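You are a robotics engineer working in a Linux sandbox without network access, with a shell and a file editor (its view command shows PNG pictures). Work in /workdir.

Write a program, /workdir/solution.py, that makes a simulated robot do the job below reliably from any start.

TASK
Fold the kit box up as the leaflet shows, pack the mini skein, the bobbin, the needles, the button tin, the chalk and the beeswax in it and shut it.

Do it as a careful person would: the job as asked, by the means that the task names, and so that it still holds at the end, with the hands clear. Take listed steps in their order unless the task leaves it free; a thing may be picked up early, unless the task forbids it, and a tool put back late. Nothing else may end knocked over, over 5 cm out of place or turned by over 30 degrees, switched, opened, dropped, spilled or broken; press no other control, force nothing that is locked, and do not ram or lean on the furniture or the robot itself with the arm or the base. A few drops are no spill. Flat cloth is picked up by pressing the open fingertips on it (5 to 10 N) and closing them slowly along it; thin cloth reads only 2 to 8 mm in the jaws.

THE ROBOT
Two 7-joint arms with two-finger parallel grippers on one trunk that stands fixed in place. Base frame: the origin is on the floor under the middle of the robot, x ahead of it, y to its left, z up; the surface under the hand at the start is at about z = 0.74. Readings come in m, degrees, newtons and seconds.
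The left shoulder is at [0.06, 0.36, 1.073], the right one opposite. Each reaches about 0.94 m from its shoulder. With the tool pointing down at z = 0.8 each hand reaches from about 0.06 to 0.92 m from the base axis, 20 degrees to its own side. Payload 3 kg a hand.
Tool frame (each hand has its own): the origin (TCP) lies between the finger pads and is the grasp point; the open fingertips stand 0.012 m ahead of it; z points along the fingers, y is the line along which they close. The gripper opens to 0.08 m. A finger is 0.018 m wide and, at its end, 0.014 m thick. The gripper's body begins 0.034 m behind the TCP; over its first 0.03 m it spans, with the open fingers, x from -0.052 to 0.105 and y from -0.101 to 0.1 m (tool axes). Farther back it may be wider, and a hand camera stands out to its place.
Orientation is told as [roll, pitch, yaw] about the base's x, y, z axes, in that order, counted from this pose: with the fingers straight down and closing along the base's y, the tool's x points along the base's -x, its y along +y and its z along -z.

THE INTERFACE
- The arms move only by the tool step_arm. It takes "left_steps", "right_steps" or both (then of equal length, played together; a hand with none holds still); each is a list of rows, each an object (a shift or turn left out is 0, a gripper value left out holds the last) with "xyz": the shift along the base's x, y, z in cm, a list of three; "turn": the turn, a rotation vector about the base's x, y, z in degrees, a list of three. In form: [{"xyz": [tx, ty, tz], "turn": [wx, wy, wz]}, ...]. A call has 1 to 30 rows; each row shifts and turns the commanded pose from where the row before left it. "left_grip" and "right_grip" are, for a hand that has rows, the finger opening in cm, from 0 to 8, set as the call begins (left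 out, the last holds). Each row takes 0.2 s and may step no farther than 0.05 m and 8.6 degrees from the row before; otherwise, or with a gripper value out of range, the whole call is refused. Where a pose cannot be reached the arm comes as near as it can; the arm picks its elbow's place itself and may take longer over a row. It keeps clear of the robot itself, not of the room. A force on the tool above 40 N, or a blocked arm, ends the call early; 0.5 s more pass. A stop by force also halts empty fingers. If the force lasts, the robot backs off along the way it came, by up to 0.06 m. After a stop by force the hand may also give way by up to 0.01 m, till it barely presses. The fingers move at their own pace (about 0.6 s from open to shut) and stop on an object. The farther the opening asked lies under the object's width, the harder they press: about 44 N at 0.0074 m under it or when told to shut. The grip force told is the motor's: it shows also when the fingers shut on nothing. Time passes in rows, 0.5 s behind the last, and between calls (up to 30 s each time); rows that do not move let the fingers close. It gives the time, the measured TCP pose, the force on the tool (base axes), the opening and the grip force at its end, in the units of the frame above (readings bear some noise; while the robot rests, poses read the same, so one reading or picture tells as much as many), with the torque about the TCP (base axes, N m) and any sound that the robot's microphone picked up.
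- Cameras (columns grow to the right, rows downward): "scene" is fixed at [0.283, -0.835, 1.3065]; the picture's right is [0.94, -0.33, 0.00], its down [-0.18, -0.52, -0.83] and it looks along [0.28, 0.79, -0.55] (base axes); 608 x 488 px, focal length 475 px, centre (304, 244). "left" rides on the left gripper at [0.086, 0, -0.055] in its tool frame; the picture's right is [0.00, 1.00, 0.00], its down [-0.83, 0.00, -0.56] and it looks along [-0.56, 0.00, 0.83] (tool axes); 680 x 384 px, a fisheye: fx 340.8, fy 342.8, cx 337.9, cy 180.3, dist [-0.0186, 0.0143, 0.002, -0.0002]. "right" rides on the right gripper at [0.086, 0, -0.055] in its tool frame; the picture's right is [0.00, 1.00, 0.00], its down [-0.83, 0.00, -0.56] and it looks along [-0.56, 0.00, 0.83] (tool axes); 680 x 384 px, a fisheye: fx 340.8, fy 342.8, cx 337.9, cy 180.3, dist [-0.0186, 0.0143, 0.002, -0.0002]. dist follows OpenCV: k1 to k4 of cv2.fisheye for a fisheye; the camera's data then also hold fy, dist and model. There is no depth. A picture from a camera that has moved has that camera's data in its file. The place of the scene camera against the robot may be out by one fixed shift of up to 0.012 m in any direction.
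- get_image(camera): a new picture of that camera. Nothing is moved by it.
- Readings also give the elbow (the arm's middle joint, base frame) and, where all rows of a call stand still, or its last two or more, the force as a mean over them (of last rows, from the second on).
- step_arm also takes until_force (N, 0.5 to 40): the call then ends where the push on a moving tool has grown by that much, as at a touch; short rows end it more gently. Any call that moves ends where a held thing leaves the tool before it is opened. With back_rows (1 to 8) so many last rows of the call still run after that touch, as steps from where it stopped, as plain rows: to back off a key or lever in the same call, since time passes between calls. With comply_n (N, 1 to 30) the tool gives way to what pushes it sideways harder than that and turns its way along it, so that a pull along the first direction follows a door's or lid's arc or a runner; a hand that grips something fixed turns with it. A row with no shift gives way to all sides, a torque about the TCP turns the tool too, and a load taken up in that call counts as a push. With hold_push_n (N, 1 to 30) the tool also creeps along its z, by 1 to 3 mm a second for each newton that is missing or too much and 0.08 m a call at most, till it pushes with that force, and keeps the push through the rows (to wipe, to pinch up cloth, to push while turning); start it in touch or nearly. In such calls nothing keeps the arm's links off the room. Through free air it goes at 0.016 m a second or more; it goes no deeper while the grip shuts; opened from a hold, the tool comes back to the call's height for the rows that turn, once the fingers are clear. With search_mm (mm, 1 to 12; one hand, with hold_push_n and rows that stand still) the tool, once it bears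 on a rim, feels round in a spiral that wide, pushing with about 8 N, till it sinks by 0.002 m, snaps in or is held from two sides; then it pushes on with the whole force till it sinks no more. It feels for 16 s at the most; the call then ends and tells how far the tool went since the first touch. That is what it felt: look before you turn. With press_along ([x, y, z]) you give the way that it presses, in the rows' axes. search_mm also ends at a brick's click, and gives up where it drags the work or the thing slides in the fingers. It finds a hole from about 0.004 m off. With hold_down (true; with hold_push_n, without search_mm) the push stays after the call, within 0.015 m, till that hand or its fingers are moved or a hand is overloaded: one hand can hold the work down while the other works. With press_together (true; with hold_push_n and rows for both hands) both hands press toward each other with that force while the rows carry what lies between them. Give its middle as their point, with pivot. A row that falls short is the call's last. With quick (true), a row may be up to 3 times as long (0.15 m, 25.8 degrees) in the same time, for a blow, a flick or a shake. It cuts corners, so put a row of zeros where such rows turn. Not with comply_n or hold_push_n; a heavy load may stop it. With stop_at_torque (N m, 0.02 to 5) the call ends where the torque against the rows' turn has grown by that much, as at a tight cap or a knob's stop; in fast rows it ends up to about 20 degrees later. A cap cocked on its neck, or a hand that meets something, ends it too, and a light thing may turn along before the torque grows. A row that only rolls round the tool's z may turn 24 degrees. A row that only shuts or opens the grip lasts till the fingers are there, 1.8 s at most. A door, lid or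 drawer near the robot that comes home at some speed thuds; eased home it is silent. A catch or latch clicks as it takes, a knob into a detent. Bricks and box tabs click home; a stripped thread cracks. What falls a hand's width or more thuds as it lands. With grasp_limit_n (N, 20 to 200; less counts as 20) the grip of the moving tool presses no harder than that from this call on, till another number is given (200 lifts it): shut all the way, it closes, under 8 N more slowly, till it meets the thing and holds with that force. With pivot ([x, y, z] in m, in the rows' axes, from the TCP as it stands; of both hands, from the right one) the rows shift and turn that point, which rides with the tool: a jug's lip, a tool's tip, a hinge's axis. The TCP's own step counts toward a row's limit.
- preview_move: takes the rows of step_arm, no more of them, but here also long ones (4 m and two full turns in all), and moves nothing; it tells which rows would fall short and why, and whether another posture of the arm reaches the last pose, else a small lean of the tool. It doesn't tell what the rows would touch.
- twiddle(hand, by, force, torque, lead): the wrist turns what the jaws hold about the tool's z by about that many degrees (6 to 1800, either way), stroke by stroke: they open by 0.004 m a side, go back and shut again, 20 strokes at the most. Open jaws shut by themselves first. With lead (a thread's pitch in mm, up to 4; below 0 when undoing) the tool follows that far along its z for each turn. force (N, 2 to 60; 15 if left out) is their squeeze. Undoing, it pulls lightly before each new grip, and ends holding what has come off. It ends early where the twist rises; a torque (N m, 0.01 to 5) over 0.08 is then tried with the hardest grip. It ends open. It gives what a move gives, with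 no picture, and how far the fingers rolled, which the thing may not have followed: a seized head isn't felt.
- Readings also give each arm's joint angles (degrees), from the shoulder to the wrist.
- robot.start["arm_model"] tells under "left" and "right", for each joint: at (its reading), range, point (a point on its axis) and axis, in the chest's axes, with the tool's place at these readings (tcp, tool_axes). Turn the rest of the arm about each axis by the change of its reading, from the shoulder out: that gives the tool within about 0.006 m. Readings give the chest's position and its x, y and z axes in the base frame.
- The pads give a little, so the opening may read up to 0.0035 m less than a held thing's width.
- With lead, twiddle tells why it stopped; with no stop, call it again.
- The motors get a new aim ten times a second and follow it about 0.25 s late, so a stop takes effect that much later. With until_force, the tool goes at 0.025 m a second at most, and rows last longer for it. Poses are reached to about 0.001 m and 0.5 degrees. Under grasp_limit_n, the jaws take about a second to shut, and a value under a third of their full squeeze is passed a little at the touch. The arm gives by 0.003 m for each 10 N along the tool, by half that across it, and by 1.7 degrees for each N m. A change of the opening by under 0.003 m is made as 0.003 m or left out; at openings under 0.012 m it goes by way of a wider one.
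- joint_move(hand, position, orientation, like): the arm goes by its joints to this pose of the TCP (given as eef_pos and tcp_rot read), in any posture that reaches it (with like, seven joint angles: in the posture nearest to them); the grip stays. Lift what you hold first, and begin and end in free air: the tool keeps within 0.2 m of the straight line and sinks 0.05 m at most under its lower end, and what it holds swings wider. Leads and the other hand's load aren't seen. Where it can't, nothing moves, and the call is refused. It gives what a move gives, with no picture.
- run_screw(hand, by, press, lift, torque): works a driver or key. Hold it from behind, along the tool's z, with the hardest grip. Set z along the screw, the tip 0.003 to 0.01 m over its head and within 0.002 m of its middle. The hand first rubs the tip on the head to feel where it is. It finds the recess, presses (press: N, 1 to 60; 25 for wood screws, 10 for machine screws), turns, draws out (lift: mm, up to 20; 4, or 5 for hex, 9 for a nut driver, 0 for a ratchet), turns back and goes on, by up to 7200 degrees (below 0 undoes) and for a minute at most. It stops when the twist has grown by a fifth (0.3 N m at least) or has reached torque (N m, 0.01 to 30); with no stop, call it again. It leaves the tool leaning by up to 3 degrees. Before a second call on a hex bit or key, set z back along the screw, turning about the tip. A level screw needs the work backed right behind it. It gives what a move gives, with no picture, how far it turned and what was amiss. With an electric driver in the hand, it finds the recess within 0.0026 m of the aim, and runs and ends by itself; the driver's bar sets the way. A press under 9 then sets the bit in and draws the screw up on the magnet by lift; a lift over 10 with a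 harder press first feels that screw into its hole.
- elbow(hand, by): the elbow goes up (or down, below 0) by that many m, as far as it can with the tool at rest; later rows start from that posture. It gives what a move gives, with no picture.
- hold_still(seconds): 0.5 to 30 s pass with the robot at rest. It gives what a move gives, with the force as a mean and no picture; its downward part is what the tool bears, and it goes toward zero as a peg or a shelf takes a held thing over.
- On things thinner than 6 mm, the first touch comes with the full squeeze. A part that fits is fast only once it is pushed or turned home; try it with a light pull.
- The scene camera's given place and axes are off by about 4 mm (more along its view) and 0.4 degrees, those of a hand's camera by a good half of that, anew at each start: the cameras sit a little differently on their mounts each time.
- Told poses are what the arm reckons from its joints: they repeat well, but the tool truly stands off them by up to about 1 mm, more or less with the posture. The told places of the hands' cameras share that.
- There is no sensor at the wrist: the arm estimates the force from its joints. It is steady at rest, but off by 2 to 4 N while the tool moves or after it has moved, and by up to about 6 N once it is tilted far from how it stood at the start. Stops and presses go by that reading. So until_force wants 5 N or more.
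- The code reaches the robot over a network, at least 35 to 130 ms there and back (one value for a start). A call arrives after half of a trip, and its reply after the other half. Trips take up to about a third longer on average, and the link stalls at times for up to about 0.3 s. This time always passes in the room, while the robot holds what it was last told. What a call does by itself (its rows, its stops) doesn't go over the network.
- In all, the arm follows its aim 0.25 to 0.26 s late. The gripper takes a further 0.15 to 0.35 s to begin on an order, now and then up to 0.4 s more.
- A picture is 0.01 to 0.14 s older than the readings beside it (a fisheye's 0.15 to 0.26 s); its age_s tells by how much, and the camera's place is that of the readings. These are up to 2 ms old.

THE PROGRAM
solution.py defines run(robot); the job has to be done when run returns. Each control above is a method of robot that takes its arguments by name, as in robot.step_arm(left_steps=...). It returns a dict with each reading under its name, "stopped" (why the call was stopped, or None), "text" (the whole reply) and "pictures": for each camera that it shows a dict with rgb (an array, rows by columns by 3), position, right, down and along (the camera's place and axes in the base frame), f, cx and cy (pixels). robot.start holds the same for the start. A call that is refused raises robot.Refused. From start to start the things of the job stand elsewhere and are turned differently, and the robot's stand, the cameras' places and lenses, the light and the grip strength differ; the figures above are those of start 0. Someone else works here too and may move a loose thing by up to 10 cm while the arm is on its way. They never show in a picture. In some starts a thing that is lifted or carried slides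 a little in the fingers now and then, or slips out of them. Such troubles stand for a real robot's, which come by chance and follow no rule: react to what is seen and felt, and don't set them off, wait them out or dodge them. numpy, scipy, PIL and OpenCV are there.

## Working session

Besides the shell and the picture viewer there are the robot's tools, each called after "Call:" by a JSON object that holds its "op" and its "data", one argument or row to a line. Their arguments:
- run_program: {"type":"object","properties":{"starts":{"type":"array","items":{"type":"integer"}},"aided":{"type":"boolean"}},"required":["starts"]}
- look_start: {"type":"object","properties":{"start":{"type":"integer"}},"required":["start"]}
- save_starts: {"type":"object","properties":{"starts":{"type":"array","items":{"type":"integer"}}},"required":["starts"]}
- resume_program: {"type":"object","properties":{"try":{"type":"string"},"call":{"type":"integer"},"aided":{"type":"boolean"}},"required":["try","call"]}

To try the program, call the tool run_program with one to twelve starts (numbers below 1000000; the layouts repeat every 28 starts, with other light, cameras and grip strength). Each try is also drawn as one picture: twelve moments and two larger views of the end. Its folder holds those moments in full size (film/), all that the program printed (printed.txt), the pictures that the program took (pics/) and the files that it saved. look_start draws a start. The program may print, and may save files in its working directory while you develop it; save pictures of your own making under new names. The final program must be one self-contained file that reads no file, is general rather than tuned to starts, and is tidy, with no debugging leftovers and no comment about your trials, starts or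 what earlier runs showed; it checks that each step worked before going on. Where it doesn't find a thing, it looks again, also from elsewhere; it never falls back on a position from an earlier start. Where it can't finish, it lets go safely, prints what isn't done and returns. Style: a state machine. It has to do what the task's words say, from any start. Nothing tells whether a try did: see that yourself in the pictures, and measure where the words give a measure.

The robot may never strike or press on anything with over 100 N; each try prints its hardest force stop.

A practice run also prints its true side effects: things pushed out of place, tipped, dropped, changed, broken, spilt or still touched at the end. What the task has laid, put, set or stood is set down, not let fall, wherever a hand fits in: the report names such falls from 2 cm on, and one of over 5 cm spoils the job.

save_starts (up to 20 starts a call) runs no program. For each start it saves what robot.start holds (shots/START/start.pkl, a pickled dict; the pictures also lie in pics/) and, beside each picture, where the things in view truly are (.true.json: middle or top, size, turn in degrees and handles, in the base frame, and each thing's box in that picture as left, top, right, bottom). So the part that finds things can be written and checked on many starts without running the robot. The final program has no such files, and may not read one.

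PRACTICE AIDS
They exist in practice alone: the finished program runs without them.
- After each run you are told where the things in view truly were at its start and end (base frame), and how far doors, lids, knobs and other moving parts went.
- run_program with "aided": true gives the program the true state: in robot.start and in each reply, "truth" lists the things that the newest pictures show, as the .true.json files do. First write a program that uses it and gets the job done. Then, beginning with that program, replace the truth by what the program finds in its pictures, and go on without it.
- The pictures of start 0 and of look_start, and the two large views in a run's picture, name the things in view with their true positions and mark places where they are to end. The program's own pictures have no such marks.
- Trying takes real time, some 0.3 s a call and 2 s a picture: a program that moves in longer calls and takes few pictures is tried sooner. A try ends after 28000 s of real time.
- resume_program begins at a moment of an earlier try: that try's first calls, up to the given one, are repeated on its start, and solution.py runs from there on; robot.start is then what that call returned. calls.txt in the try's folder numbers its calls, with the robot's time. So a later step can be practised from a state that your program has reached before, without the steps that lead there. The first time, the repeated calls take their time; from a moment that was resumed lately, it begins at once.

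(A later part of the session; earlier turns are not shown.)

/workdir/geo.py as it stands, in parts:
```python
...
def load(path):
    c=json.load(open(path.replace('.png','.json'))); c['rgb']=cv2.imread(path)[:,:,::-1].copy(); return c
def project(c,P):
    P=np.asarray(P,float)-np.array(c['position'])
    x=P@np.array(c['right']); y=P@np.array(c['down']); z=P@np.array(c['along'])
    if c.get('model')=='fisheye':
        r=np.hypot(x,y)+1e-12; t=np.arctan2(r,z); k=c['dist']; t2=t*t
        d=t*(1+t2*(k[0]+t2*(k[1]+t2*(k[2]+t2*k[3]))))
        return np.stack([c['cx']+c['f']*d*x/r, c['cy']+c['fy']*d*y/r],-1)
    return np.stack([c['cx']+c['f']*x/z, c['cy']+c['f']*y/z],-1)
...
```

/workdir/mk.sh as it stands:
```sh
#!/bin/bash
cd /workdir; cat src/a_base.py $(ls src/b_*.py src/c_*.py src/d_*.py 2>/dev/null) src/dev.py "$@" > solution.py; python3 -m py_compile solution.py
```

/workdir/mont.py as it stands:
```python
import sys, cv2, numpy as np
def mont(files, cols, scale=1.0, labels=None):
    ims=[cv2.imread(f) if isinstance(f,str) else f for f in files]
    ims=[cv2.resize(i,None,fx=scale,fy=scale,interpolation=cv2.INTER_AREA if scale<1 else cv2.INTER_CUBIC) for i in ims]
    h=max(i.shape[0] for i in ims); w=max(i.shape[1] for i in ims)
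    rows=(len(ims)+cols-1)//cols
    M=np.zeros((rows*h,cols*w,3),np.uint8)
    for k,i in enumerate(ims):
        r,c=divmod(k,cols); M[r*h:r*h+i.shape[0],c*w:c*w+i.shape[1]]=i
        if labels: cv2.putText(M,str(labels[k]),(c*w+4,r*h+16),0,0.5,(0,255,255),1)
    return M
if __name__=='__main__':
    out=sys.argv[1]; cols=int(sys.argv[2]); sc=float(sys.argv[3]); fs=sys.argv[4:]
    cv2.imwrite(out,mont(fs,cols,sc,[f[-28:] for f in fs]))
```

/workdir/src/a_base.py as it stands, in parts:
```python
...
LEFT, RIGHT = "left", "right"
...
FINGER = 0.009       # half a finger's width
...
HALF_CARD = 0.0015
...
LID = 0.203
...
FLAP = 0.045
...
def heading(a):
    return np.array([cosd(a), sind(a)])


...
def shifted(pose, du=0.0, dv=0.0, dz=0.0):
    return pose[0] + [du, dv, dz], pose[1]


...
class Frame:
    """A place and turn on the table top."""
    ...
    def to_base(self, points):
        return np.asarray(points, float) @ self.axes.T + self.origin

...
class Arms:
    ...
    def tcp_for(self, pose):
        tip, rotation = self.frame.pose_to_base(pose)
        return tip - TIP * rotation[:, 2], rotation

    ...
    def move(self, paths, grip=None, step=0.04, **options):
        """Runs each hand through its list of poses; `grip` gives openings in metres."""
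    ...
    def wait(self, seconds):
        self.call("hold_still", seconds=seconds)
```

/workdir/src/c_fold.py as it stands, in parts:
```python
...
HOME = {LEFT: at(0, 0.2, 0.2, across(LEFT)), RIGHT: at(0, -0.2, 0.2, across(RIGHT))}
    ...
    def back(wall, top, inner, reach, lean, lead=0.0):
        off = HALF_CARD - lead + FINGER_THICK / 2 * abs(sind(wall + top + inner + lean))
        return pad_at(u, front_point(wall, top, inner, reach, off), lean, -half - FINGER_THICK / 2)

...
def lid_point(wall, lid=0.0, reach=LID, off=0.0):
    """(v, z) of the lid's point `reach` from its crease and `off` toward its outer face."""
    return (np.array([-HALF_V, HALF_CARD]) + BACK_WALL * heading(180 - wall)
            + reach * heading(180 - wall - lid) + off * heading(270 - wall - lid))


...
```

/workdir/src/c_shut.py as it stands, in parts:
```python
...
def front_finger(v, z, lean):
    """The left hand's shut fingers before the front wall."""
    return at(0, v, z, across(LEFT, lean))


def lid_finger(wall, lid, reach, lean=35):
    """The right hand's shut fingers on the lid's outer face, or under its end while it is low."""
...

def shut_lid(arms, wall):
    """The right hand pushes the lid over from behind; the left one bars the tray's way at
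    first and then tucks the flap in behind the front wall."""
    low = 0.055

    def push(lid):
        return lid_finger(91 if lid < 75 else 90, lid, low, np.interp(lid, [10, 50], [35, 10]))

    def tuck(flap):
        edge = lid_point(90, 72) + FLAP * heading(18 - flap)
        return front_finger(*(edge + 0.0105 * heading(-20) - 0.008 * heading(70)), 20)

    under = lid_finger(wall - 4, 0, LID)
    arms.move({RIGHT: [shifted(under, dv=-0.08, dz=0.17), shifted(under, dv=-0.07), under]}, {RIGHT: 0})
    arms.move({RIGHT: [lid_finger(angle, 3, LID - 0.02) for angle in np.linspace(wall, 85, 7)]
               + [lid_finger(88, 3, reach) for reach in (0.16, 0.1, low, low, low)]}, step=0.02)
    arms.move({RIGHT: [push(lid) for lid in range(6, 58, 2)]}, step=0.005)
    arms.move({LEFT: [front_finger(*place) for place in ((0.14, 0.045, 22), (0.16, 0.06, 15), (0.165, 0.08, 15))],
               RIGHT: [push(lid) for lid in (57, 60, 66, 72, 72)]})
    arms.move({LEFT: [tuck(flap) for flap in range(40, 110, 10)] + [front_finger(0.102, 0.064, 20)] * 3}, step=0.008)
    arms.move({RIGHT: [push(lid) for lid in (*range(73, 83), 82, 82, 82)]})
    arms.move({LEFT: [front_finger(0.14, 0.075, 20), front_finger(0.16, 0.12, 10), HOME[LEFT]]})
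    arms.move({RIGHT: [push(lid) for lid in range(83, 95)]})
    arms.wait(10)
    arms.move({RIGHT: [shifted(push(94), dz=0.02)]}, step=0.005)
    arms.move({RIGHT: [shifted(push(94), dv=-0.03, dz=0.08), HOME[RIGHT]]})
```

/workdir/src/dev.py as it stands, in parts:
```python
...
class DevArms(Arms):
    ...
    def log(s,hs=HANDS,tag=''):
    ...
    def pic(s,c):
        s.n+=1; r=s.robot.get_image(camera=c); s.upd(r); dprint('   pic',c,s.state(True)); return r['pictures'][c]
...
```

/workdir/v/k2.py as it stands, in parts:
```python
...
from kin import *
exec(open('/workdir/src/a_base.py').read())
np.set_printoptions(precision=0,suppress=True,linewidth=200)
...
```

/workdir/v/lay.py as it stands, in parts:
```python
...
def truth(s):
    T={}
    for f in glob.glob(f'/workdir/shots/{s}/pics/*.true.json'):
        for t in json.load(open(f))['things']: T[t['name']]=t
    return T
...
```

```bash
cd /workdir; grep -v '   pic' runs/078_start5/log.txt | cut -c1-150 
```

```text
396s #1 main R -50,-399,200 F-0,-1,2 s-14 | 0,0 y0 WT=81 FW=90 IW=98 LID=-1 LFE=90 RBE=92 RFE=90 LBE=91 FL=50 RW=95
399s #2 take_front L 0,103,19 F-2,-1,2 w30.2 s-3 | 0,0 y0 LS=90 RS=90
402s #3 take_front L -0,104,19 F-2,-1,2 w9.2 s-3 | 0,0 y0 WT=82
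404s #4 slide_tray L 1,2,19 F-1,-0,2 w9.2 s-3 | 1,-101 y0 
406s #5 slide_tray L -0,104,129 F0,-1,2 w24.4 s-3 | 0,0 y0 IW=97
408s #6 main L -98,296,99 F-2,-2,3 s-1 | 0,0 y0 LID=-2 LW=96
410s #8 pick L -99,296,29 F-1,-1,2 w52.9 s-2 | 0,0 y0 
412s #9 pick L -98,296,6 F-1,-1,2 w52.9 s-2 | 0,0 y0 
415s #10 pick L -98,296,6 F-1,-1,2 w33.3 s-2 | 0,0 y0 
419s #11 put L 38,-57,29 F-2,-1,2 w33.3 s5 | 0,0 y0 BW=1
421s #12 put L 38,-57,12 F-1,-2,3 w33.3 s5 | 0,0 y0 
423s #13 put L 38,-57,84 F-1,-1,2 w45.4 s5 | 0,0 y0 
431s #15 main L 23,562,99 F-2,-3,3 s-11 | 0,0 y0 
432s #17 pick L 22,562,30 F-0,-2,2 w52.1 s-13 | 0,0 y0 
434s #18 pick L 23,561,6 F-1,-2,2 w52.1 s-13 | 0,0 y0 
437s #19 pick L 23,561,6 F-1,-2,2 w32.5 s-13 | 0,0 y0 
446s #21 put L -37,70,30 F0,-1,2 w32.5 s2 | 0,0 y0 
447s #22 put L -37,70,12 F-1,-2,2 w32.5 s2 | 0,0 y0 
450s #23 put L -37,70,84 F-0,-1,1 w44.5 s2 | 0,0 y0 
456s #24 main L 62,463,100 F-1,-3,1 s-6 | 0,0 y0 
457s #26 pick L 61,462,30 F-0,-1,3 w41.7 s-7 | 0,0 y0 
458s #27 pick L 61,463,7 F0,-0,2 w41.7 s-7 | 0,0 y0 
461s #28 pick L 61,463,7 F1,-0,2 w23.0 s-7 | 0,0 y0 
466s #29 put L -37,-49,31 F-0,-3,0 w23.0 s3 | 0,0 y0 
468s #30 put L -37,-48,13 F-1,-2,1 w23.0 s4 | 0,0 y0 
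470s #31 put L -37,-48,84 F-0,-2,1 w35.0 s4 | 0,0 y0 
473s #32 main L 125,332,100 F0,-3,3 s0 | 0,0 y0 
475s #34 pick L 125,332,30 F-2,-2,2 w63.8 s-0 | 0,0 y0 
476s #35 pick L 125,332,7 F-0,-1,3 w63.8 s-0 | 0,0 y0 
479s #36 pick L 125,332,7 F-0,-1,3 w45.1 s-0 | 0,0 y0 
483s #37 put L -37,22,31 F-0,-2,2 w45.1 s3 | 0,0 y0 
484s #38 put L -38,23,12 F-1,-1,3 w45.1 s3 | 0,0 y0 
486s #39 put L -37,22,85 F-1,-2,1 w57.1 s3 | 0,0 y0 
489s #40 main L -56,376,101 F0,-3,1 s0 | 0,0 y0 
491s #42 pick L -56,376,31 F-1,-1,2 w58.0 s-0 | 0,0 y0 
492s #43 pick L -56,375,6 F-1,-2,3 w58.0 s-0 | 0,0 y0 
495s #44 pick L -56,375,6 F-1,-2,3 w39.5 s-0 | 0,0 y0 
499s #45 put L 38,12,31 F-1,-2,2 w39.5 s2 | 0,0 y0 
500s #46 put L 39,12,13 F-1,-2,4 w39.5 s2 | 0,0 y0 
502s #47 put L 39,12,86 F-1,-2,1 w51.5 s1 | 0,0 y0 
510s #49 main L 110,564,101 F1,-3,2 s-18 | 0,0 y0 
512s #51 pick L 110,564,30 F-0,-2,4 w52.9 s-20 | 0,0 y0 
513s #52 pick L 110,564,6 F-0,-2,3 w52.9 s-20 | 0,0 y0 
516s #53 pick L 110,564,7 F-0,-2,3 w33.9 s-20 | 0,0 y0 
525s #55 put L 38,68,30 F-1,-1,1 w33.9 s1 | 0,0 y0 
526s #56 put L 39,67,13 F-1,-2,3 w33.9 s2 | 0,0 y0 
529s #57 put L 39,67,86 F1,-3,2 w45.9 s2 | 0,0 y0 
531s #58 go_home L -0,201,201 F-1,-2,2 s0 R -1,-201,200 F0,-2,0 s-5 | 0,0 y0 
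533s #61 stand_lid R -1,-200,200 F0,-2,0 s-5 | 0,0 y0 
538s #62 bar_front L 1,118,41 F-2,-2,4 s15 R -1,-371,27 F-1,-2,1 s16 | 0,-1 y0 
540s #63 stand_lid R -0,-361,28 F-0,-3,2 w2.5 s16 | 0,2 y0 FL=90
544s #64 stand_lid R -0,-87,276 F-2,-3,1 w2.5 s4 | 0,2 y0 LID=10 FL=43
555s #65 stand_lid L 0,119,41 F-1,-2,3 s15 R -1,-87,276 F-2,-3,2 w2.5 s4 | 0,2 y0 
558s #66 stand_lid R -1,-302,192 F-1,-4,3 w2.5 s-6 | -1,2 y0 LID=1 FL=50
560s #67 stand_lid R -1,-302,257 F0,-1,0 w50.1 s-15 | -1,2 y0 LID=-1
561s #68 main L 0,118,41 F-1,-2,4 s15 R -1,-302,257 F-0,-1,0 w50.1 s-15 | -1,2 y0 
566s #70 shut_lid R -1,-344,64 F0,-2,0 s-55 | -1,2 y0 
572s #71 shut_lid R -1,-116,109 F-0,-2,-0 s-48 | -1,2 y0 LID=7 BW=85
579s #72 shut_lid R -1,-62,90 F1,-3,3 s-26 | -1,3 y0 LID=54 BW=90
580s #73 shut_lid L 0,166,81 F-1,-2,3 s5 R -1,-54,74 F0,-2,2 s-27 | -2,3 y0 LID=71
584s #74 shut_lid L 0,104,65 F-2,1,1 s8 | -2,4 y0 LID=69 FL=95
586s #75 shut_lid R 0,-52,73 F-5,-7,19 w9.5 s-27 STOP stopped in row 12 (right hand): the force on the tool passed its limit at 40 N ( | -2,2 y0 LID=7
```

```bash
cd /workdir && ls runs/078_start5/film | tail -4; ls runs/078_start5/pics | grep png | tr '\n' ' '; sed -n '217,230p' runs/078_start5/calls.txt | tr '\n' ';'; python3 mont.py v/m.png 3 0.8 runs/078_start5/film/$(ls runs/078_start5/film | tail -1) $(ls runs/078_start5/pics/*.png | tail -5)
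```

```text
08_513s.png
09_544s.png
10_579s.png
11_586s.png
203_left.png 213_left.png 223_left.png 232_left.png 241_left.png 250_left.png 260_left.png 261_right.png 271_right.png 217 557.5 s step_arm;218 559.7 s step_arm;219 561.3 s hold_still;220 561.4 s get_image;221 565.9 s step_arm;222 572.5 s step_arm;223 578.6 s step_arm;224 580.2 s step_arm;225 583.5 s step_arm;226 586.4 s step_arm;
```

View /workdir/v/m.png

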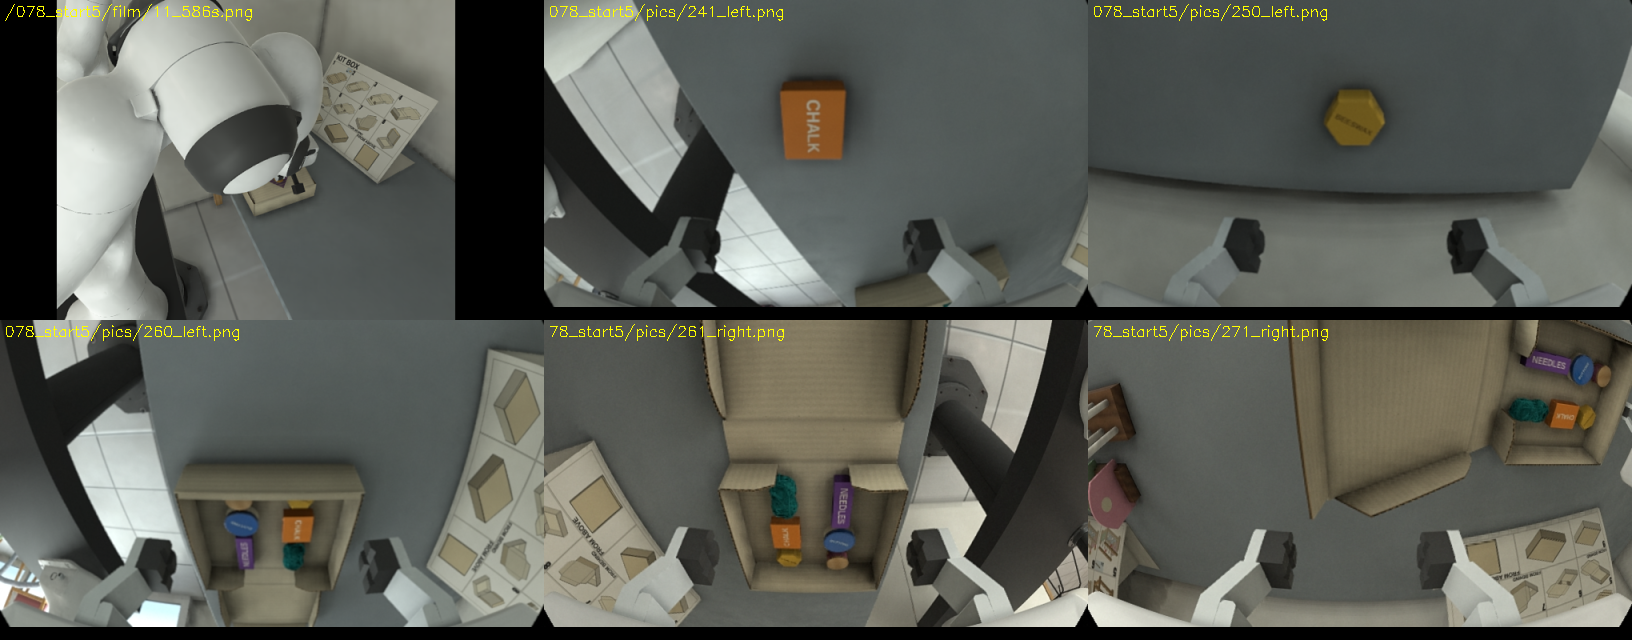

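```bash
cd /workdir && python3 - <<'E'
s=open('src/c_shut.py').read()
i=s.index('def shut_lid')
s=s[:i]+'''def sweep_lid(arms, wall):
    """The right hand gets under the lid, stands it up and slides down its back."""
    under = lid_finger(wall - 4, 0, LID)
    arms.move({RIGHT: [shifted(under, dv=-0.08, dz=0.17), shifted(under, dv=-0.07), under]}, {RIGHT: 0})
    arms.move({RIGHT: [lid_finger(angle, 3, LID - 0.02) for angle in np.linspace(wall, 85, 7)]
               + [lid_finger(88, 3, reach) for reach in (0.16, 0.1, 0.055, 0.055)]}, step=0.02)


def shut_lid(arms):
    """The right hand pushes the lid over from behind; the left one bars the tray's way at
    first and then tucks the flap in behind the front wall."""
    def push(lid):
        return lid_finger(np.interp(lid, [50, 70], [91, 90]), lid, np.interp(lid, [42, 56], [0.055, 0.09]),
                          np.interp(lid, [10, 50], [35, 15]))

    def tuck(lid, flap, reach):
        """The fingers' corner is `reach` from the flap's crease, or below its edge if that is shorter."""
        way = 90 - lid - flap
        corner = lid_point(90, lid) + min(reach, FLAP) * heading(way) + HALF_CARD * heading(way + 90)
        v, z = corner - max(0, reach - FLAP) * heading(70) + FINGER * heading(-20)
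        return front_finger(v, max(z, 0.066), 20)

    arms.move({RIGHT: [push(lid) for lid in range(6, 58, 2)]}, step=0.007)
    arms.move({LEFT: [front_finger(*place) for place in ((0.14, 0.045, 22), (0.16, 0.06, 15), (0.165, 0.08, 15))],
               RIGHT: [push(lid) for lid in (57, 60, 66, 71, 71)]})
    arms.move({LEFT: [tuck(71, flap, np.interp(flap, [60, 95], [0.055, 0.026])) for flap in range(35, 105, 5)]},
              step=0.008)
    lids = [*range(71, 82), 81, 81]
    arms.move({LEFT: [tuck(lid, 175 - lid, 0.026) for lid in lids], RIGHT: [push(lid) for lid in lids]})
    arms.move({LEFT: [front_finger(0.14, 0.075, 20), front_finger(0.16, 0.12, 10), HOME[LEFT]]})
    arms.move({RIGHT: [push(lid) for lid in range(82, 94)]})
    arms.wait(10)
    arms.move({RIGHT: [shifted(push(93), dz=0.015)]}, step=0.004)
    arms.move({RIGHT: [shifted(push(93), dv=-0.03, dz=0.08), HOME[RIGHT]]})
'''
open('src/c_shut.py','w').write(s)
E
cat > e.py <<'E'
LOUD=False
def main(a):
    a.frame=Frame(0.517,-0.11,0)
    a.aim[LEFT]=a.tcp_for(front_finger(0.117,0.04,25))
    shut_lid(a); a.wait(3); a.pic('left'); a.pic('right'); a.pic('scene'); print(a.A['BW'],a.A['LID'],a.A['FL']); a.wait(30); a.pic('right');  print(a.A['BW'],a.A['LID'],a.A['FL'])
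E
./mk.sh e.py
```

```text
(no output)
```

Call:
{"op": "resume_program", "data": {
  "try": "078_start5",
  "call": 222,
  "aided": true
}}

```text
start 5: the program ran to its end; ended at 586 s after 4 calls; force stops 1, the hardest at 40 N; side effects: kit lid is still touched; kit flap is still touched; picture: runs/079_start5/film.png
truly, at the start (base frame, m): kit box middle [0.52, -0.049, 0.741], turned -178.0 degrees; mini skein middle [0.419, 0.186, 0.75], turned 85.0 degrees; kit box inside top [0.52, -0.051, 0.743], turned -178.0 degrees; bobbin middle [0.54, 0.451, 0.75], turned 163.0 degrees; needles middle [0.577, 0.351, 0.748], turned 84.0 degrees; button tin middle [0.641, 0.221, 0.749], turned 156.0 degrees; chalk middle [0.461, 0.264, 0.748], turned 158.0 degrees; beeswax middle [0.628, 0.452, 0.748], turned 153.0 degrees; kit box front wall middle [0.516, 0.084, 0.741], turned to -0.0 degrees (shut 90.0, open 0.0); kit box wall top middle [0.516, 0.114, 0.741], turned to -0.0 degrees (shut 90.0, open 0.0); kit box inner wall middle [0.515, 0.143, 0.741], turned to 0.0 degrees (shut 90.0, open 0.0); kit box left front ear middle [0.644, 0.087, 0.741], turned to -0.0 degrees (shut 90.0, open 0.0); kit box left side middle [0.648, -0.046, 0.741], turned to 0.0 degrees (shut 90.0, open 0.0); kit box right front ear middle [0.389, 0.08, 0.741], turned to -0.0 degrees (shut 90.0, open 0.0); kit box right side middle [0.392, -0.053, 0.741], turned to 0.0 degrees (shut 90.0, open 0.0); kit box back wall middle [0.524, -0.182, 0.741], turned to -0.0 degrees (shut 90.0, open 0.0)
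truly, at the end (base frame, m): kit box middle [0.515, -0.108, 0.741], turned 179.0 degrees; mini skein middle [0.551, -0.167, 0.753], turned -2.0 degrees; kit box inside top [0.515, -0.11, 0.743], turned 179.0 degrees; button tin middle [0.478, -0.085, 0.752], turned 155.0 degrees; chalk middle [0.554, -0.097, 0.751], turned 179.0 degrees; kit box lid middle [0.515, -0.122, 0.835], turned to 67.4 degrees (shut 90.0, open 0.0); kit box lid flap middle [0.517, -0.019, 0.855], turned to 88.2 degrees (shut 90.0, open 0.0); kit box wall top middle [0.518, -0.004, 0.795], turned to 83.3 degrees (shut 90.0, open 0.0); kit box inner wall middle [0.518, -0.008, 0.769], turned to 95.8 degrees (shut 90.0, open 0.0); kit box front wall middle [0.518, -0.001, 0.768], turned to 89.5 degrees (shut 90.0, open 0.0); kit box left lid wing middle [0.61, -0.112, 0.817], turned to 95.8 degrees (shut 90.0, open 0.0); kit box right lid wing middle [0.42, -0.108, 0.817], turned to 94.8 degrees (shut 90.0, open 0.0); kit box back wall middle [0.513, -0.215, 0.768], turned to 89.3 degrees (shut 90.0, open 0.0); kit box left back ear middle [0.586, -0.212, 0.768], turned to 90.9 degrees (shut 90.0, open 0.0); kit box left side middle [0.617, -0.11, 0.768], turned to 89.5 degrees (shut 90.0, open 0.0); kit box right back ear middle [0.441, -0.209, 0.768], turned to 91.6 degrees (shut 90.0, open 0.0)
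truly, parts that move: kit box front wall turns from 90 (shut) to 0 (open) degrees: -0 at the start, -0 to 89.6 on the way, 89.5 at the end; kit box wall top turns from 90 (shut) to 0 (open) degrees: -0 at the start, -0 to 83.3 on the way, 83.3 at the end; kit box inner wall turns from 90 (shut) to 0 (open) degrees: 0 at the start, 0 to 98.4 on the way, 95.8 at the end; kit box left front ear turns from 90 (shut) to 0 (open) degrees: -0 at the start, -0 to 89.6 on the way, 89.6 at the end; kit box left side turns from 90 (shut) to 0 (open) degrees: 0 at the start, 0 to 89.6 on the way, 89.5 at the end; kit box right front ear turns from 90 (shut) to 0 (open) degrees: -0 at the start, -0 to 89.6 on the way, 89.6 at the end; kit box right side turns from 90 (shut) to 0 (open) degrees: 0 at the start, 0 to 89.9 on the way, 89.9 at the end; kit box back wall turns from 90 (shut) to 0 (open) degrees: -0 at the start, -0 to 90.5 on the way, 89.3 at the end
END SETBACK stopped in row 5 (right hand): the force on the tool passed its limit at 40 N (the readings are from after the stop); the commanded pose is now the measured one
END  | -2,3 y-1 WT=83 FW=90 IW=96 LID=67 LFE=90 RFE=90 BW=90 LW=96 RW=95 FL=89
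```

```bash
cd /workdir; grep -v '   pic' runs/079_start5/log.txt | cut -c1-150; python3 mont.py v/m.png 3 0.8 $(ls runs/079_start5/pics/*.png | tail -4 | head -3)
```

```text
579s #1 shut_lid R -0,-33,109 F1,-3,1 s-29 | -2,2 y0 WT=83 FW=90 IW=96 LID=55 LFE=90 RFE=90 BW=85 LW=96 RW=95
580s #2 shut_lid L 0,166,81 F-2,-1,2 s5 R -0,-22,87 F0,-2,1 s-29 | -2,3 y0 LID=69 BW=90 FL=49
584s #3 shut_lid L 1,106,87 F3,9,-11 s7 | -1,3 y0 LID=63 FL=86
586s #4 shut_lid L 2,106,81 F0,-1,2 s8 R 2,-23,93 F0,-1,1 w9.0 s-29 STOP stopped in row 5 (right hand): the force on the tool passed its limit at 40 Nls: cannot access 'runs/079_start5/pics/*.png': No such file or directory
Traceback (most recent call last):
  File "/workdir/mont.py", line 14, in <module>
    cv2.imwrite(out,mont(fs,cols,sc,[f[-28:] for f in fs]))
                    ~~~~^^^^^^^^^^^^^^^^^^^^^^^^^^^^^^^^^^
  File "/workdir/mont.py", line 5, in mont
    h=max(i.shape[0] for i in ims); w=max(i.shape[1] for i in ims)
ValueError: max() iterable argument is empty
```

View /workdir/v/m.png

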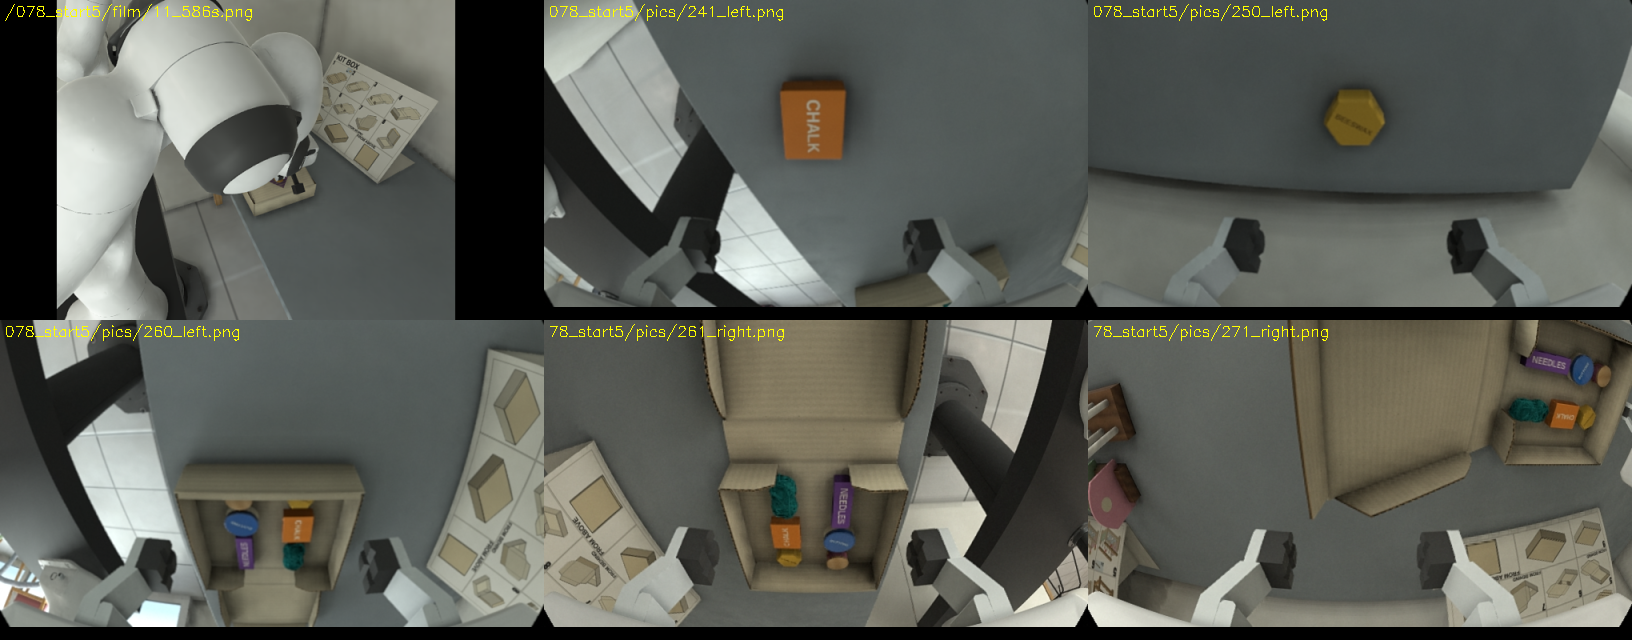

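```bash
cd /workdir && python3 - <<'E'
s=open('src/c_shut.py').read()
i=s.index('def shut_lid')
s=s[:i]+'''def shut_lid(arms):
    """The right hand pushes the lid over from behind, close to its crease so that the back wall
    stays up. The left one bars the tray's way, then tucks the flap in behind the front wall."""
    def push(lid):
        return lid_finger(np.interp(lid, [60, 76], [91, 90]), lid, 0.055, np.interp(lid, [10, 50], [35, 10]))

    def tuck(lid, flap, gap=0.0):
        # The fingers' corner bears on the flap's face: its edge would stick on them.
        way = 90 - lid - flap
        corner = lid_point(90, lid) + 0.028 * heading(way) + (HALF_CARD + gap) * heading(way + 90)
        v, z = corner + FINGER * heading(-20)
        return front_finger(v, max(z, 0.066), 20)

    arms.move({RIGHT: [push(lid) for lid in range(6, 58, 2)]}, step=0.007)
    arms.move({LEFT: [front_finger(*place) for place in ((0.14, 0.045, 22), (0.16, 0.06, 15), (0.165, 0.08, 15))],
               RIGHT: [push(lid) for lid in (57, 60, 66, 72, 72)]})
    arms.move({LEFT: [front_finger(0.165, 0.125, 20), tuck(71, 50, 0.022)]})
    arms.move({LEFT: [tuck(71, flap) for flap in range(45, 110, 5)]}, step=0.005)
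    lids = [*range(72, 82), 81, 81]
    arms.move({LEFT: [tuck(lid, 186 - lid) for lid in lids], RIGHT: [push(lid + 1) for lid in lids]})
    arms.move({LEFT: [front_finger(0.14, 0.075, 20), front_finger(0.16, 0.12, 10), HOME[LEFT]]})
    arms.move({RIGHT: [push(lid) for lid in range(83, 95)]})
    arms.wait(10)
    arms.move({RIGHT: [shifted(push(94), dz=0.015)]}, step=0.004)
    arms.move({RIGHT: [shifted(push(94), dv=-0.03, dz=0.08), HOME[RIGHT]]})
'''
open('src/c_shut.py','w').write(s)
E
./mk.sh e.py
```

```text
(no output)
```

Call:
{"op": "resume_program", "data": {
  "try": "078_start5",
  "call": 222,
  "aided": true
}}

```text
start 5: the program ran to its end; ended at 642 s after 16 calls; force stops 0; side effects: none; picture: runs/080_start5/film.png
truly, at the start (base frame, m): kit box middle [0.52, -0.049, 0.741], turned -178.0 degrees; mini skein middle [0.419, 0.186, 0.75], turned 85.0 degrees; kit box inside top [0.52, -0.051, 0.743], turned -178.0 degrees; bobbin middle [0.54, 0.451, 0.75], turned 163.0 degrees; needles middle [0.577, 0.351, 0.748], turned 84.0 degrees; button tin middle [0.641, 0.221, 0.749], turned 156.0 degrees; chalk middle [0.461, 0.264, 0.748], turned 158.0 degrees; beeswax middle [0.628, 0.452, 0.748], turned 153.0 degrees; kit box front wall middle [0.516, 0.084, 0.741], turned to -0.0 degrees (shut 90.0, open 0.0); kit box wall top middle [0.516, 0.114, 0.741], turned to -0.0 degrees (shut 90.0, open 0.0); kit box inner wall middle [0.515, 0.143, 0.741], turned to 0.0 degrees (shut 90.0, open 0.0); kit box left front ear middle [0.644, 0.087, 0.741], turned to -0.0 degrees (shut 90.0, open 0.0); kit box left side middle [0.648, -0.046, 0.741], turned to 0.0 degrees (shut 90.0, open 0.0); kit box right front ear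 middle [0.389, 0.08, 0.741], turned to -0.0 degrees (shut 90.0, open 0.0); kit box right side middle [0.392, -0.053, 0.741], turned to 0.0 degrees (shut 90.0, open 0.0); kit box back wall middle [0.524, -0.182, 0.741], turned to -0.0 degrees (shut 90.0, open 0.0)
truly, at the end (base frame, m): kit box middle [0.515, -0.125, 0.741], turned -180.0 degrees; kit box inside top [0.515, -0.127, 0.743], turned -180.0 degrees; bobbin middle [0.477, -0.053, 0.753], turned -17.0 degrees; button tin middle [0.477, -0.103, 0.752], turned 156.0 degrees; chalk middle [0.553, -0.113, 0.751], turned -180.0 degrees; beeswax middle [0.553, -0.055, 0.751], turned -31.0 degrees; kit box lid flap middle [0.515, -0.055, 0.916], turned to 39.2 degrees (shut 90.0, open 0.0); kit box lid middle [0.515, -0.158, 0.855], turned to 60.5 degrees (shut 90.0, open 0.0); kit box wall top middle [0.515, -0.022, 0.795], turned to 82.5 degrees (shut 90.0, open 0.0); kit box back wall middle [0.515, -0.236, 0.768], turned to 82.5 degrees (shut 90.0, open 0.0); kit box left back ear middle [0.587, -0.229, 0.768], turned to 89.1 degrees (shut 90.0, open 0.0); kit box right back ear middle [0.443, -0.229, 0.768], turned to 89.2 degrees (shut 90.0, open 0.0); kit box front wall middle [0.515, -0.019, 0.768], turned to 89.5 degrees (shut 90.0, open 0.0); kit box inner wall middle [0.515, -0.026, 0.769], turned to 96.7 degrees (shut 90.0, open 0.0); kit box left lid wing middle [0.61, -0.142, 0.841], turned to 95.7 degrees (shut 90.0, open 0.0); kit box right lid wing middle [0.419, -0.142, 0.841], turned to 94.7 degrees (shut 90.0, open 0.0)
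truly, parts that move: kit box front wall turns from 90 (shut) to 0 (open) degrees: -0 at the start, -0 to 90.1 on the way, 89.5 at the end; kit box wall top turns from 90 (shut) to 0 (open) degrees: -0 at the start, -0 to 82.5 on the way, 82.5 at the end; kit box inner wall turns from 90 (shut) to 0 (open) degrees: 0 at the start, 0 to 96.8 on the way, 96.7 at the end; kit box left front ear turns from 90 (shut) to 0 (open) degrees: -0 at the start, -0 to -0 on the way, -0 at the end; kit box left side turns from 90 (shut) to 0 (open) degrees: 0 at the start, 0 to 89.5 on the way, 89.5 at the end; kit box right front ear turns from 90 (shut) to 0 (open) degrees: -0 at the start, -0 to -0 on the way, -0 at the end; kit box right side turns from 90 (shut) to 0 (open) degrees: 0 at the start, 0 to 89.8 on the way, 89.8 at the end; kit box back wall turns from 90 (shut) to 0 (open) degrees: -0 at the start, -0 to 90.5 on the way, 82.5 at the end
82.5 60.5 39.2
82.5 60.5 39.2
END  | -2,-15 y0 WT=82 FW=90 IW=97 LID=60 BW=82 LW=96 RW=95 LBE=89 RBE=89 FL=39 LS=90 RS=90
```

```bash
cd /workdir; grep -v '   pic' runs/080_start5/log.txt | cut -c1-150; python3 mont.py v/m.png 3 0.8 $(ls runs/080_start5/pics/*.png | tail -4 | head -3)
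```

```text
579s #1 shut_lid R 0,-63,90 F1,-3,3 s-26 | -2,3 y0 WT=82 FW=90 IW=97 LID=54 BW=90 LW=96 RW=95 LBE=91 RBE=92
580s #2 shut_lid L -0,167,81 F-1,-1,2 s5 R -0,-55,75 F-0,-2,2 s-27 | -2,3 y0 LID=70 FL=50
582s #3 shut_lid L 0,131,124 F-1,-1,2 s5 | -2,4 y0 
585s #4 shut_lid L 1,100,90 F-1,2,3 s7 | -2,-4 y0 LID=77 BW=86 LBE=89 RBE=89 FL=82
588s #5 shut_lid L 1,102,67 F0,-2,2 s8 R 0,-52,65 F1,-1,3 s-27 | -2,-16 y0 LID=86 BW=88 LBE=90 FL=51
590s #6 shut_lid L 1,201,201 F0,-3,1 s0 | -2,-16 y0 RBE=90 LS=90 RS=90
594s #7 shut_lid R 0,-50,60 F-2,-0,14 s-26 | -2,-16 y0 LID=89 BW=89
604s #8 shut_lid L 0,201,201 F-1,-2,2 s0 R 0,-50,60 F-2,-1,14 s-26 | -2,-16 y0 
606s #9 shut_lid R 0,-51,70 F1,-2,1 s-26 | -2,-15 y0 LID=83 BW=87 LBE=89
607s #10 shut_lid R -0,-200,201 F-0,-1,-0 s-22 | -2,-15 y0 LID=60 BW=82 RBE=89 FL=39
611s #11 main L 1,201,201 F-1,-3,2 s0 R -0,-200,201 F-0,-1,-0 s-22 | -2,-15 y0 
642s #15 main L 1,201,201 F-1,-3,2 s0 R -0,-200,201 F-0,-1,-0 s-22 | -2,-15 y0 
```

```bash
cd /workdir && python3 - <<'E'
s=open('src/c_shut.py').read()
s=s.replace('''    def tuck(lid, flap, gap=0.0):
        # The fingers' corner bears on the flap's face: its edge would stick on them.
''','''    def tuck(lid, flap, reach, gap=0.0):
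        # The fingers' corner rubs up the flap's face. That keeps the lid against the right hand,
        # whose friction holds the tray in place.
''').replace("lid_point(90, lid) + 0.028 * heading(way)","lid_point(90, lid) + reach * heading(way)")
s=s.replace("tuck(71, 50, 0.022)]})","tuck(70, 48, 0.037, 0.02)]})")
s=s.replace("[tuck(71, flap) for flap in range(45, 110, 5)]","[tuck(70, flap, np.interp(flap, [45, 90], [0.037, 0.022])) for flap in range(45, 115, 5)]")
s=s.replace('''    lids = [*range(72, 82), 81, 81]
    arms.move({LEFT: [tuck(lid, 186 - lid) for lid in lids], RIGHT: [push(lid + 1) for lid in lids]})''','''    lids = [*range(73, 85), 84, 84]
    for part in (lids[:5],lids[5:9],lids[9:]):
      arms.move({LEFT: [tuck(lid - 2, 188 - lid, 0.02) for lid in part], RIGHT: [push(lid) for lid in part]})''').replace("range(83, 95)","range(85, 95)")
open('src/c_shut.py','w').write(s)
E
./mk.sh e.py
```

```text
(no output)
```

Call:
{"op": "resume_program", "data": {
  "try": "078_start5",
  "call": 222,
  "aided": true
}}

```text
start 5: the program ran to its end; ended at 644 s after 18 calls; force stops 0; side effects: none; picture: runs/081_start5/film.png
truly, at the start (base frame, m): kit box middle [0.52, -0.049, 0.741], turned -178.0 degrees; mini skein middle [0.419, 0.186, 0.75], turned 85.0 degrees; kit box inside top [0.52, -0.051, 0.743], turned -178.0 degrees; bobbin middle [0.54, 0.451, 0.75], turned 163.0 degrees; needles middle [0.577, 0.351, 0.748], turned 84.0 degrees; button tin middle [0.641, 0.221, 0.749], turned 156.0 degrees; chalk middle [0.461, 0.264, 0.748], turned 158.0 degrees; beeswax middle [0.628, 0.452, 0.748], turned 153.0 degrees; kit box front wall middle [0.516, 0.084, 0.741], turned to -0.0 degrees (shut 90.0, open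 0.0); kit box wall top middle [0.516, 0.114, 0.741], turned to -0.0 degrees (shut 90.0, open 0.0); kit box inner wall middle [0.515, 0.143, 0.741], turned to 0.0 degrees (shut 90.0, open 0.0); kit box left front ear middle [0.644, 0.087, 0.741], turned to -0.0 degrees (shut 90.0, open 0.0); kit box left side middle [0.648, -0.046, 0.741], turned to 0.0 degrees (shut 90.0, open 0.0); kit box right front ear middle [0.389, 0.08, 0.741], turned to -0.0 degrees (shut 90.0, open 0.0); kit box right side middle [0.392, -0.053, 0.741], turned to 0.0 degrees (shut 90.0, open 0.0); kit box back wall middle [0.524, -0.182, 0.741], turned to -0.0 degrees (shut 90.0, open 0.0)
truly, at the end (base frame, m): kit box wall top middle [0.515, -0.005, 0.795], turned to 82.5 degrees (shut 90.0, open 0.0); kit box back wall middle [0.515, -0.216, 0.768], turned to 87.7 degrees (shut 90.0, open 0.0); kit box front wall middle [0.515, -0.001, 0.768], turned to 89.5 degrees (shut 90.0, open 0.0); kit box inner wall middle [0.515, -0.009, 0.769], turned to 96.7 degrees (shut 90.0, open 0.0); kit box lid middle [0.515, -0.115, 0.791], turned to 94.1 degrees (shut 90.0, open 0.0); kit box right lid wing middle [0.42, -0.112, 0.77], turned to 94.3 degrees (shut 90.0, open 0.0); kit box left side middle [0.617, -0.108, 0.768], turned to 89.6 degrees (shut 90.0, open 0.0); kit box right side middle [0.414, -0.108, 0.768], turned to 89.8 degrees (shut 90.0, open 0.0); kit box leaflet middle [0.901, -0.031, 0.873], turned -82.0 degrees
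truly, parts that move: kit box front wall turns from 90 (shut) to 0 (open) degrees: -0 at the start, -0 to 90.1 on the way, 89.5 at the end; kit box wall top turns from 90 (shut) to 0 (open) degrees: -0 at the start, -0 to 82.5 on the way, 82.5 at the end; kit box inner wall turns from 90 (shut) to 0 (open) degrees: 0 at the start, 0 to 96.8 on the way, 96.7 at the end; kit box left front ear turns from 90 (shut) to 0 (open) degrees: -0 at the start, -0 to -0 on the way, -0 at the end; kit box left side turns from 90 (shut) to 0 (open) degrees: 0 at the start, 0 to 89.6 on the way, 89.6 at the end; kit box right front ear turns from 90 (shut) to 0 (open) degrees: -0 at the start, -0 to -0 on the way, -0 at the end; kit box right side turns from 90 (shut) to 0 (open) degrees: 0 at the start, 0 to 89.8 on the way, 89.8 at the end; kit box back wall turns from 90 (shut) to 0 (open) degrees: -0 at the start, -0 to 90.5 on the way, 87.7 at the end
87.7 94.1 85.7
87.7 94.1 85.7
END  | -2,2 y0 WT=82 FW=90 IW=97 LID=94 BW=88 LW=95 RW=94 LBE=90 RBE=90 FL=86 LS=90 RS=90
```

```bash
cd /workdir; grep -v '   pic' runs/081_start5/log.txt | cut -c1-150; python3 mont.py v/m.png 3 0.8 $(ls runs/081_start5/pics/*.png | tail -4 | head -3)
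```

```text
579s #1 shut_lid R 0,-63,90 F1,-3,3 s-26 | -2,3 y0 WT=82 FW=90 IW=97 LID=54 BW=90 LW=96 RW=95 LBE=91 RBE=92
580s #2 shut_lid L -0,167,81 F-1,-1,2 s5 R -0,-55,75 F-0,-2,2 s-27 | -2,3 y0 LID=70 FL=50
582s #3 shut_lid L 1,137,123 F-1,-1,2 s5 | -2,4 y0 
586s #4 shut_lid L 1,98,100 F-1,4,2 s7 | -2,4 y0 LID=75 BW=86 LBE=90 RBE=90 FL=100
587s #5 shut_lid L 1,100,84 F-0,2,2 s7 R 0,-54,71 F0,-7,4 s-27 | -1,3 y0 LID=79 LBE=89 RBE=89 FL=101
589s #6 shut_lid L 0,103,71 F-1,3,1 s8 R 1,-53,67 F-1,-5,5 s-27 | -1,2 y0 LID=82 BW=87 FL=96
590s #7 shut_lid L 0,105,66 F-1,0,2 s8 R 1,-52,65 F-1,-6,7 s-27 | -1,2 y0 LID=84 RBE=90 FL=92
592s #8 shut_lid L 0,202,201 F-0,-2,2 s0 | -1,3 y0 LID=85 RBE=89 LS=90 RS=90
595s #9 shut_lid R 0,-51,56 F-0,-2,5 s-26 | -2,2 y0 LID=94 BW=88 LW=95 RW=94 LBE=90 RBE=90
605s #10 shut_lid L 0,202,201 F-0,-1,2 s0 R 0,-51,56 F-0,-2,5 s-26 | -2,2 y0 
607s #11 shut_lid R -0,-51,70 F0,-1,-0 s-26 | -2,2 y0 
609s #12 shut_lid R -0,-198,200 F-0,-2,1 s-22 | -2,2 y0 FL=86
612s #13 main L 0,202,201 F-1,-3,2 s0 R 0,-199,201 F-0,-1,1 s-22 | -2,2 y0 
643s #17 main L 0,202,201 F-1,-3,3 s0 R 0,-199,201 F-0,-1,1 s-22 | -2,2 y0 
```

View /workdir/v/m.png

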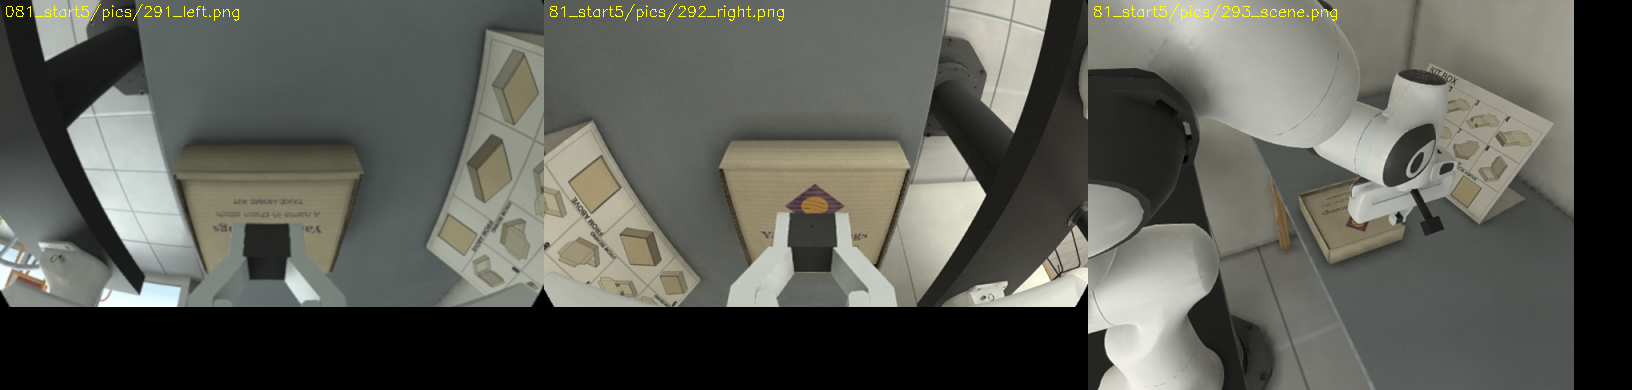

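```bash
cd /workdir && python3 - <<'E'
s=open('src/c_shut.py').read()
s=s.replace('''    for part in (lids[:5],lids[5:9],lids[9:]):
      arms.move({LEFT: [tuck(lid - 2, 188 - lid, 0.02) for lid in part], RIGHT: [push(lid) for lid in part]})''','''    arms.move({LEFT: [tuck(lid - 2, 190 - lid, 0.02) for lid in lids], RIGHT: [push(lid) for lid in lids]})''')
open('src/c_shut.py','w').write(s)
E
ls runs/*/pics/*.png | wc -l; ls runs/*/pics/*_left.png runs/*/pics/*_right.png | wc -l; cat runs/078_start5/pics/260_left.json; ls runs/078_start5/pics | head
```

```text
203
103
{"position": [0.5173, 0.1756, 1.0079], "right": [1.0, -0.0014, -0.0014], "down": [-0.0003, -0.8264, 0.5631], "along": [-0.002, -0.5631, -0.8264], "f": 340.8, "cx": 337.9, "cy": 180.3, "fy": 342.8, "dist": [-0.0186, 0.0143, 0.002, -0.0002], "model": "fisheye", "age_s": 0.194}203_left.json
203_left.png
213_left.json
213_left.png
223_left.json
223_left.png
232_left.json
232_left.png
241_left.json
241_left.png
```

```bash
cd /workdir && cat > v/col.py <<'E'
import sys; sys.path.insert(0,'/workdir'); sys.path.insert(0,'/workdir/v')
from geo import *; from lay import *
import pickle
exec(open('/workdir/src/a_base.py').read())
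import matplotlib; matplotlib.use('Agg'); import matplotlib.pyplot as plt
def chroma(rgb):
    l=np.log(cv2.GaussianBlur(rgb.astype(np.float32),(0,0),1.0)+4)
    return np.dstack([l[...,0]-l[...,2], l[...,1]-(l[...,0]+l[...,2])/2, l.mean(2)])
def samp(c,C,P):
    uv=project(c,P); z=(P-np.array(c['position']))@np.array(c['along'])
    h,w=C.shape[:2]; ok=(uv[:,0]>5)&(uv[:,0]<w-5)&(uv[:,1]>5)&(uv[:,1]<(h-130 if 'dist' in c else h-5))&(z>0.05)
    if ok.mean()<0.5: return None
    return np.median(C[uv[ok,1].astype(int),uv[ok,0].astype(int)],0)
R={}; zs=set()
g=np.stack(np.meshgrid(np.linspace(-1,1,9),np.linspace(-1,1,9)),-1).reshape(-1,2)
for s in range(28):
    T=truth(s); b=T['kit box']; fr=Frame(*b['centre'][:2],b['yaw']%360-180); zs.add(tuple(b['foot_top_z']))
    for cam in ('left','right','scene'):
        c=load(f'/workdir/shots/{s}/pics/000_{cam}.png'); C=chroma(c['rgb'])
        it=np.array([T[n]['centre'] for n in ITEMS]); m=it.mean(0)
        tab=samp(c,C,np.c_[m[0]+0.05+g[:,0]*.1,m[1]+g[:,1]*.1,np.full(81,.74)])
        if tab is None: tab=samp(c,C,fr.to_base(np.c_[0.18+g[:,0]*.02,-0.3+g[:,1]*.1,np.zeros(81)]))
        if tab is None: continue
        R.setdefault('table',[]).append(tab)
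        x=samp(c,C,fr.to_base(np.c_[g[:,0]*.12,-0.05+g[:,1]*.15,np.zeros(81)]))
        if x is not None: R.setdefault('card',[]).append(x-tab)
        if cam=='scene': continue
        for n in ITEMS:
            t=T[n]; x=samp(c,C,np.c_[t['centre'][0]+g[:,0]*.009,t['centre'][1]+g[:,1]*.009,np.full(81,t['foot_top_z'][1])])
            if x is not None: R.setdefault(n,[]).append(x-tab)
print(zs)
fig,ax=plt.subplots(1,2,figsize=(14,6))
for n,v in R.items():
    v=np.array(v); print(n,len(v),np.percentile(v,10,0).round(2),np.median(v,0).round(2),np.percentile(v,90,0).round(2))
    ax[0].scatter(v[:,0],v[:,1],label=n,s=12); ax[1].scatter(v[:,0],v[:,2]-(4.5 if n=='table' else 0),s=12)
ax[0].legend(); plt.tight_layout(); plt.savefig('/workdir/v/a.png',dpi=80)
E
python3 v/col.py
```

```text
Traceback (most recent call last):
  File "/workdir/v/col.py", line 5, in <module>
    import matplotlib; matplotlib.use('Agg'); import matplotlib.pyplot as plt
    ^^^^^^^^^^^^^^^^^
ModuleNotFoundError: No module named 'matplotlib'
```

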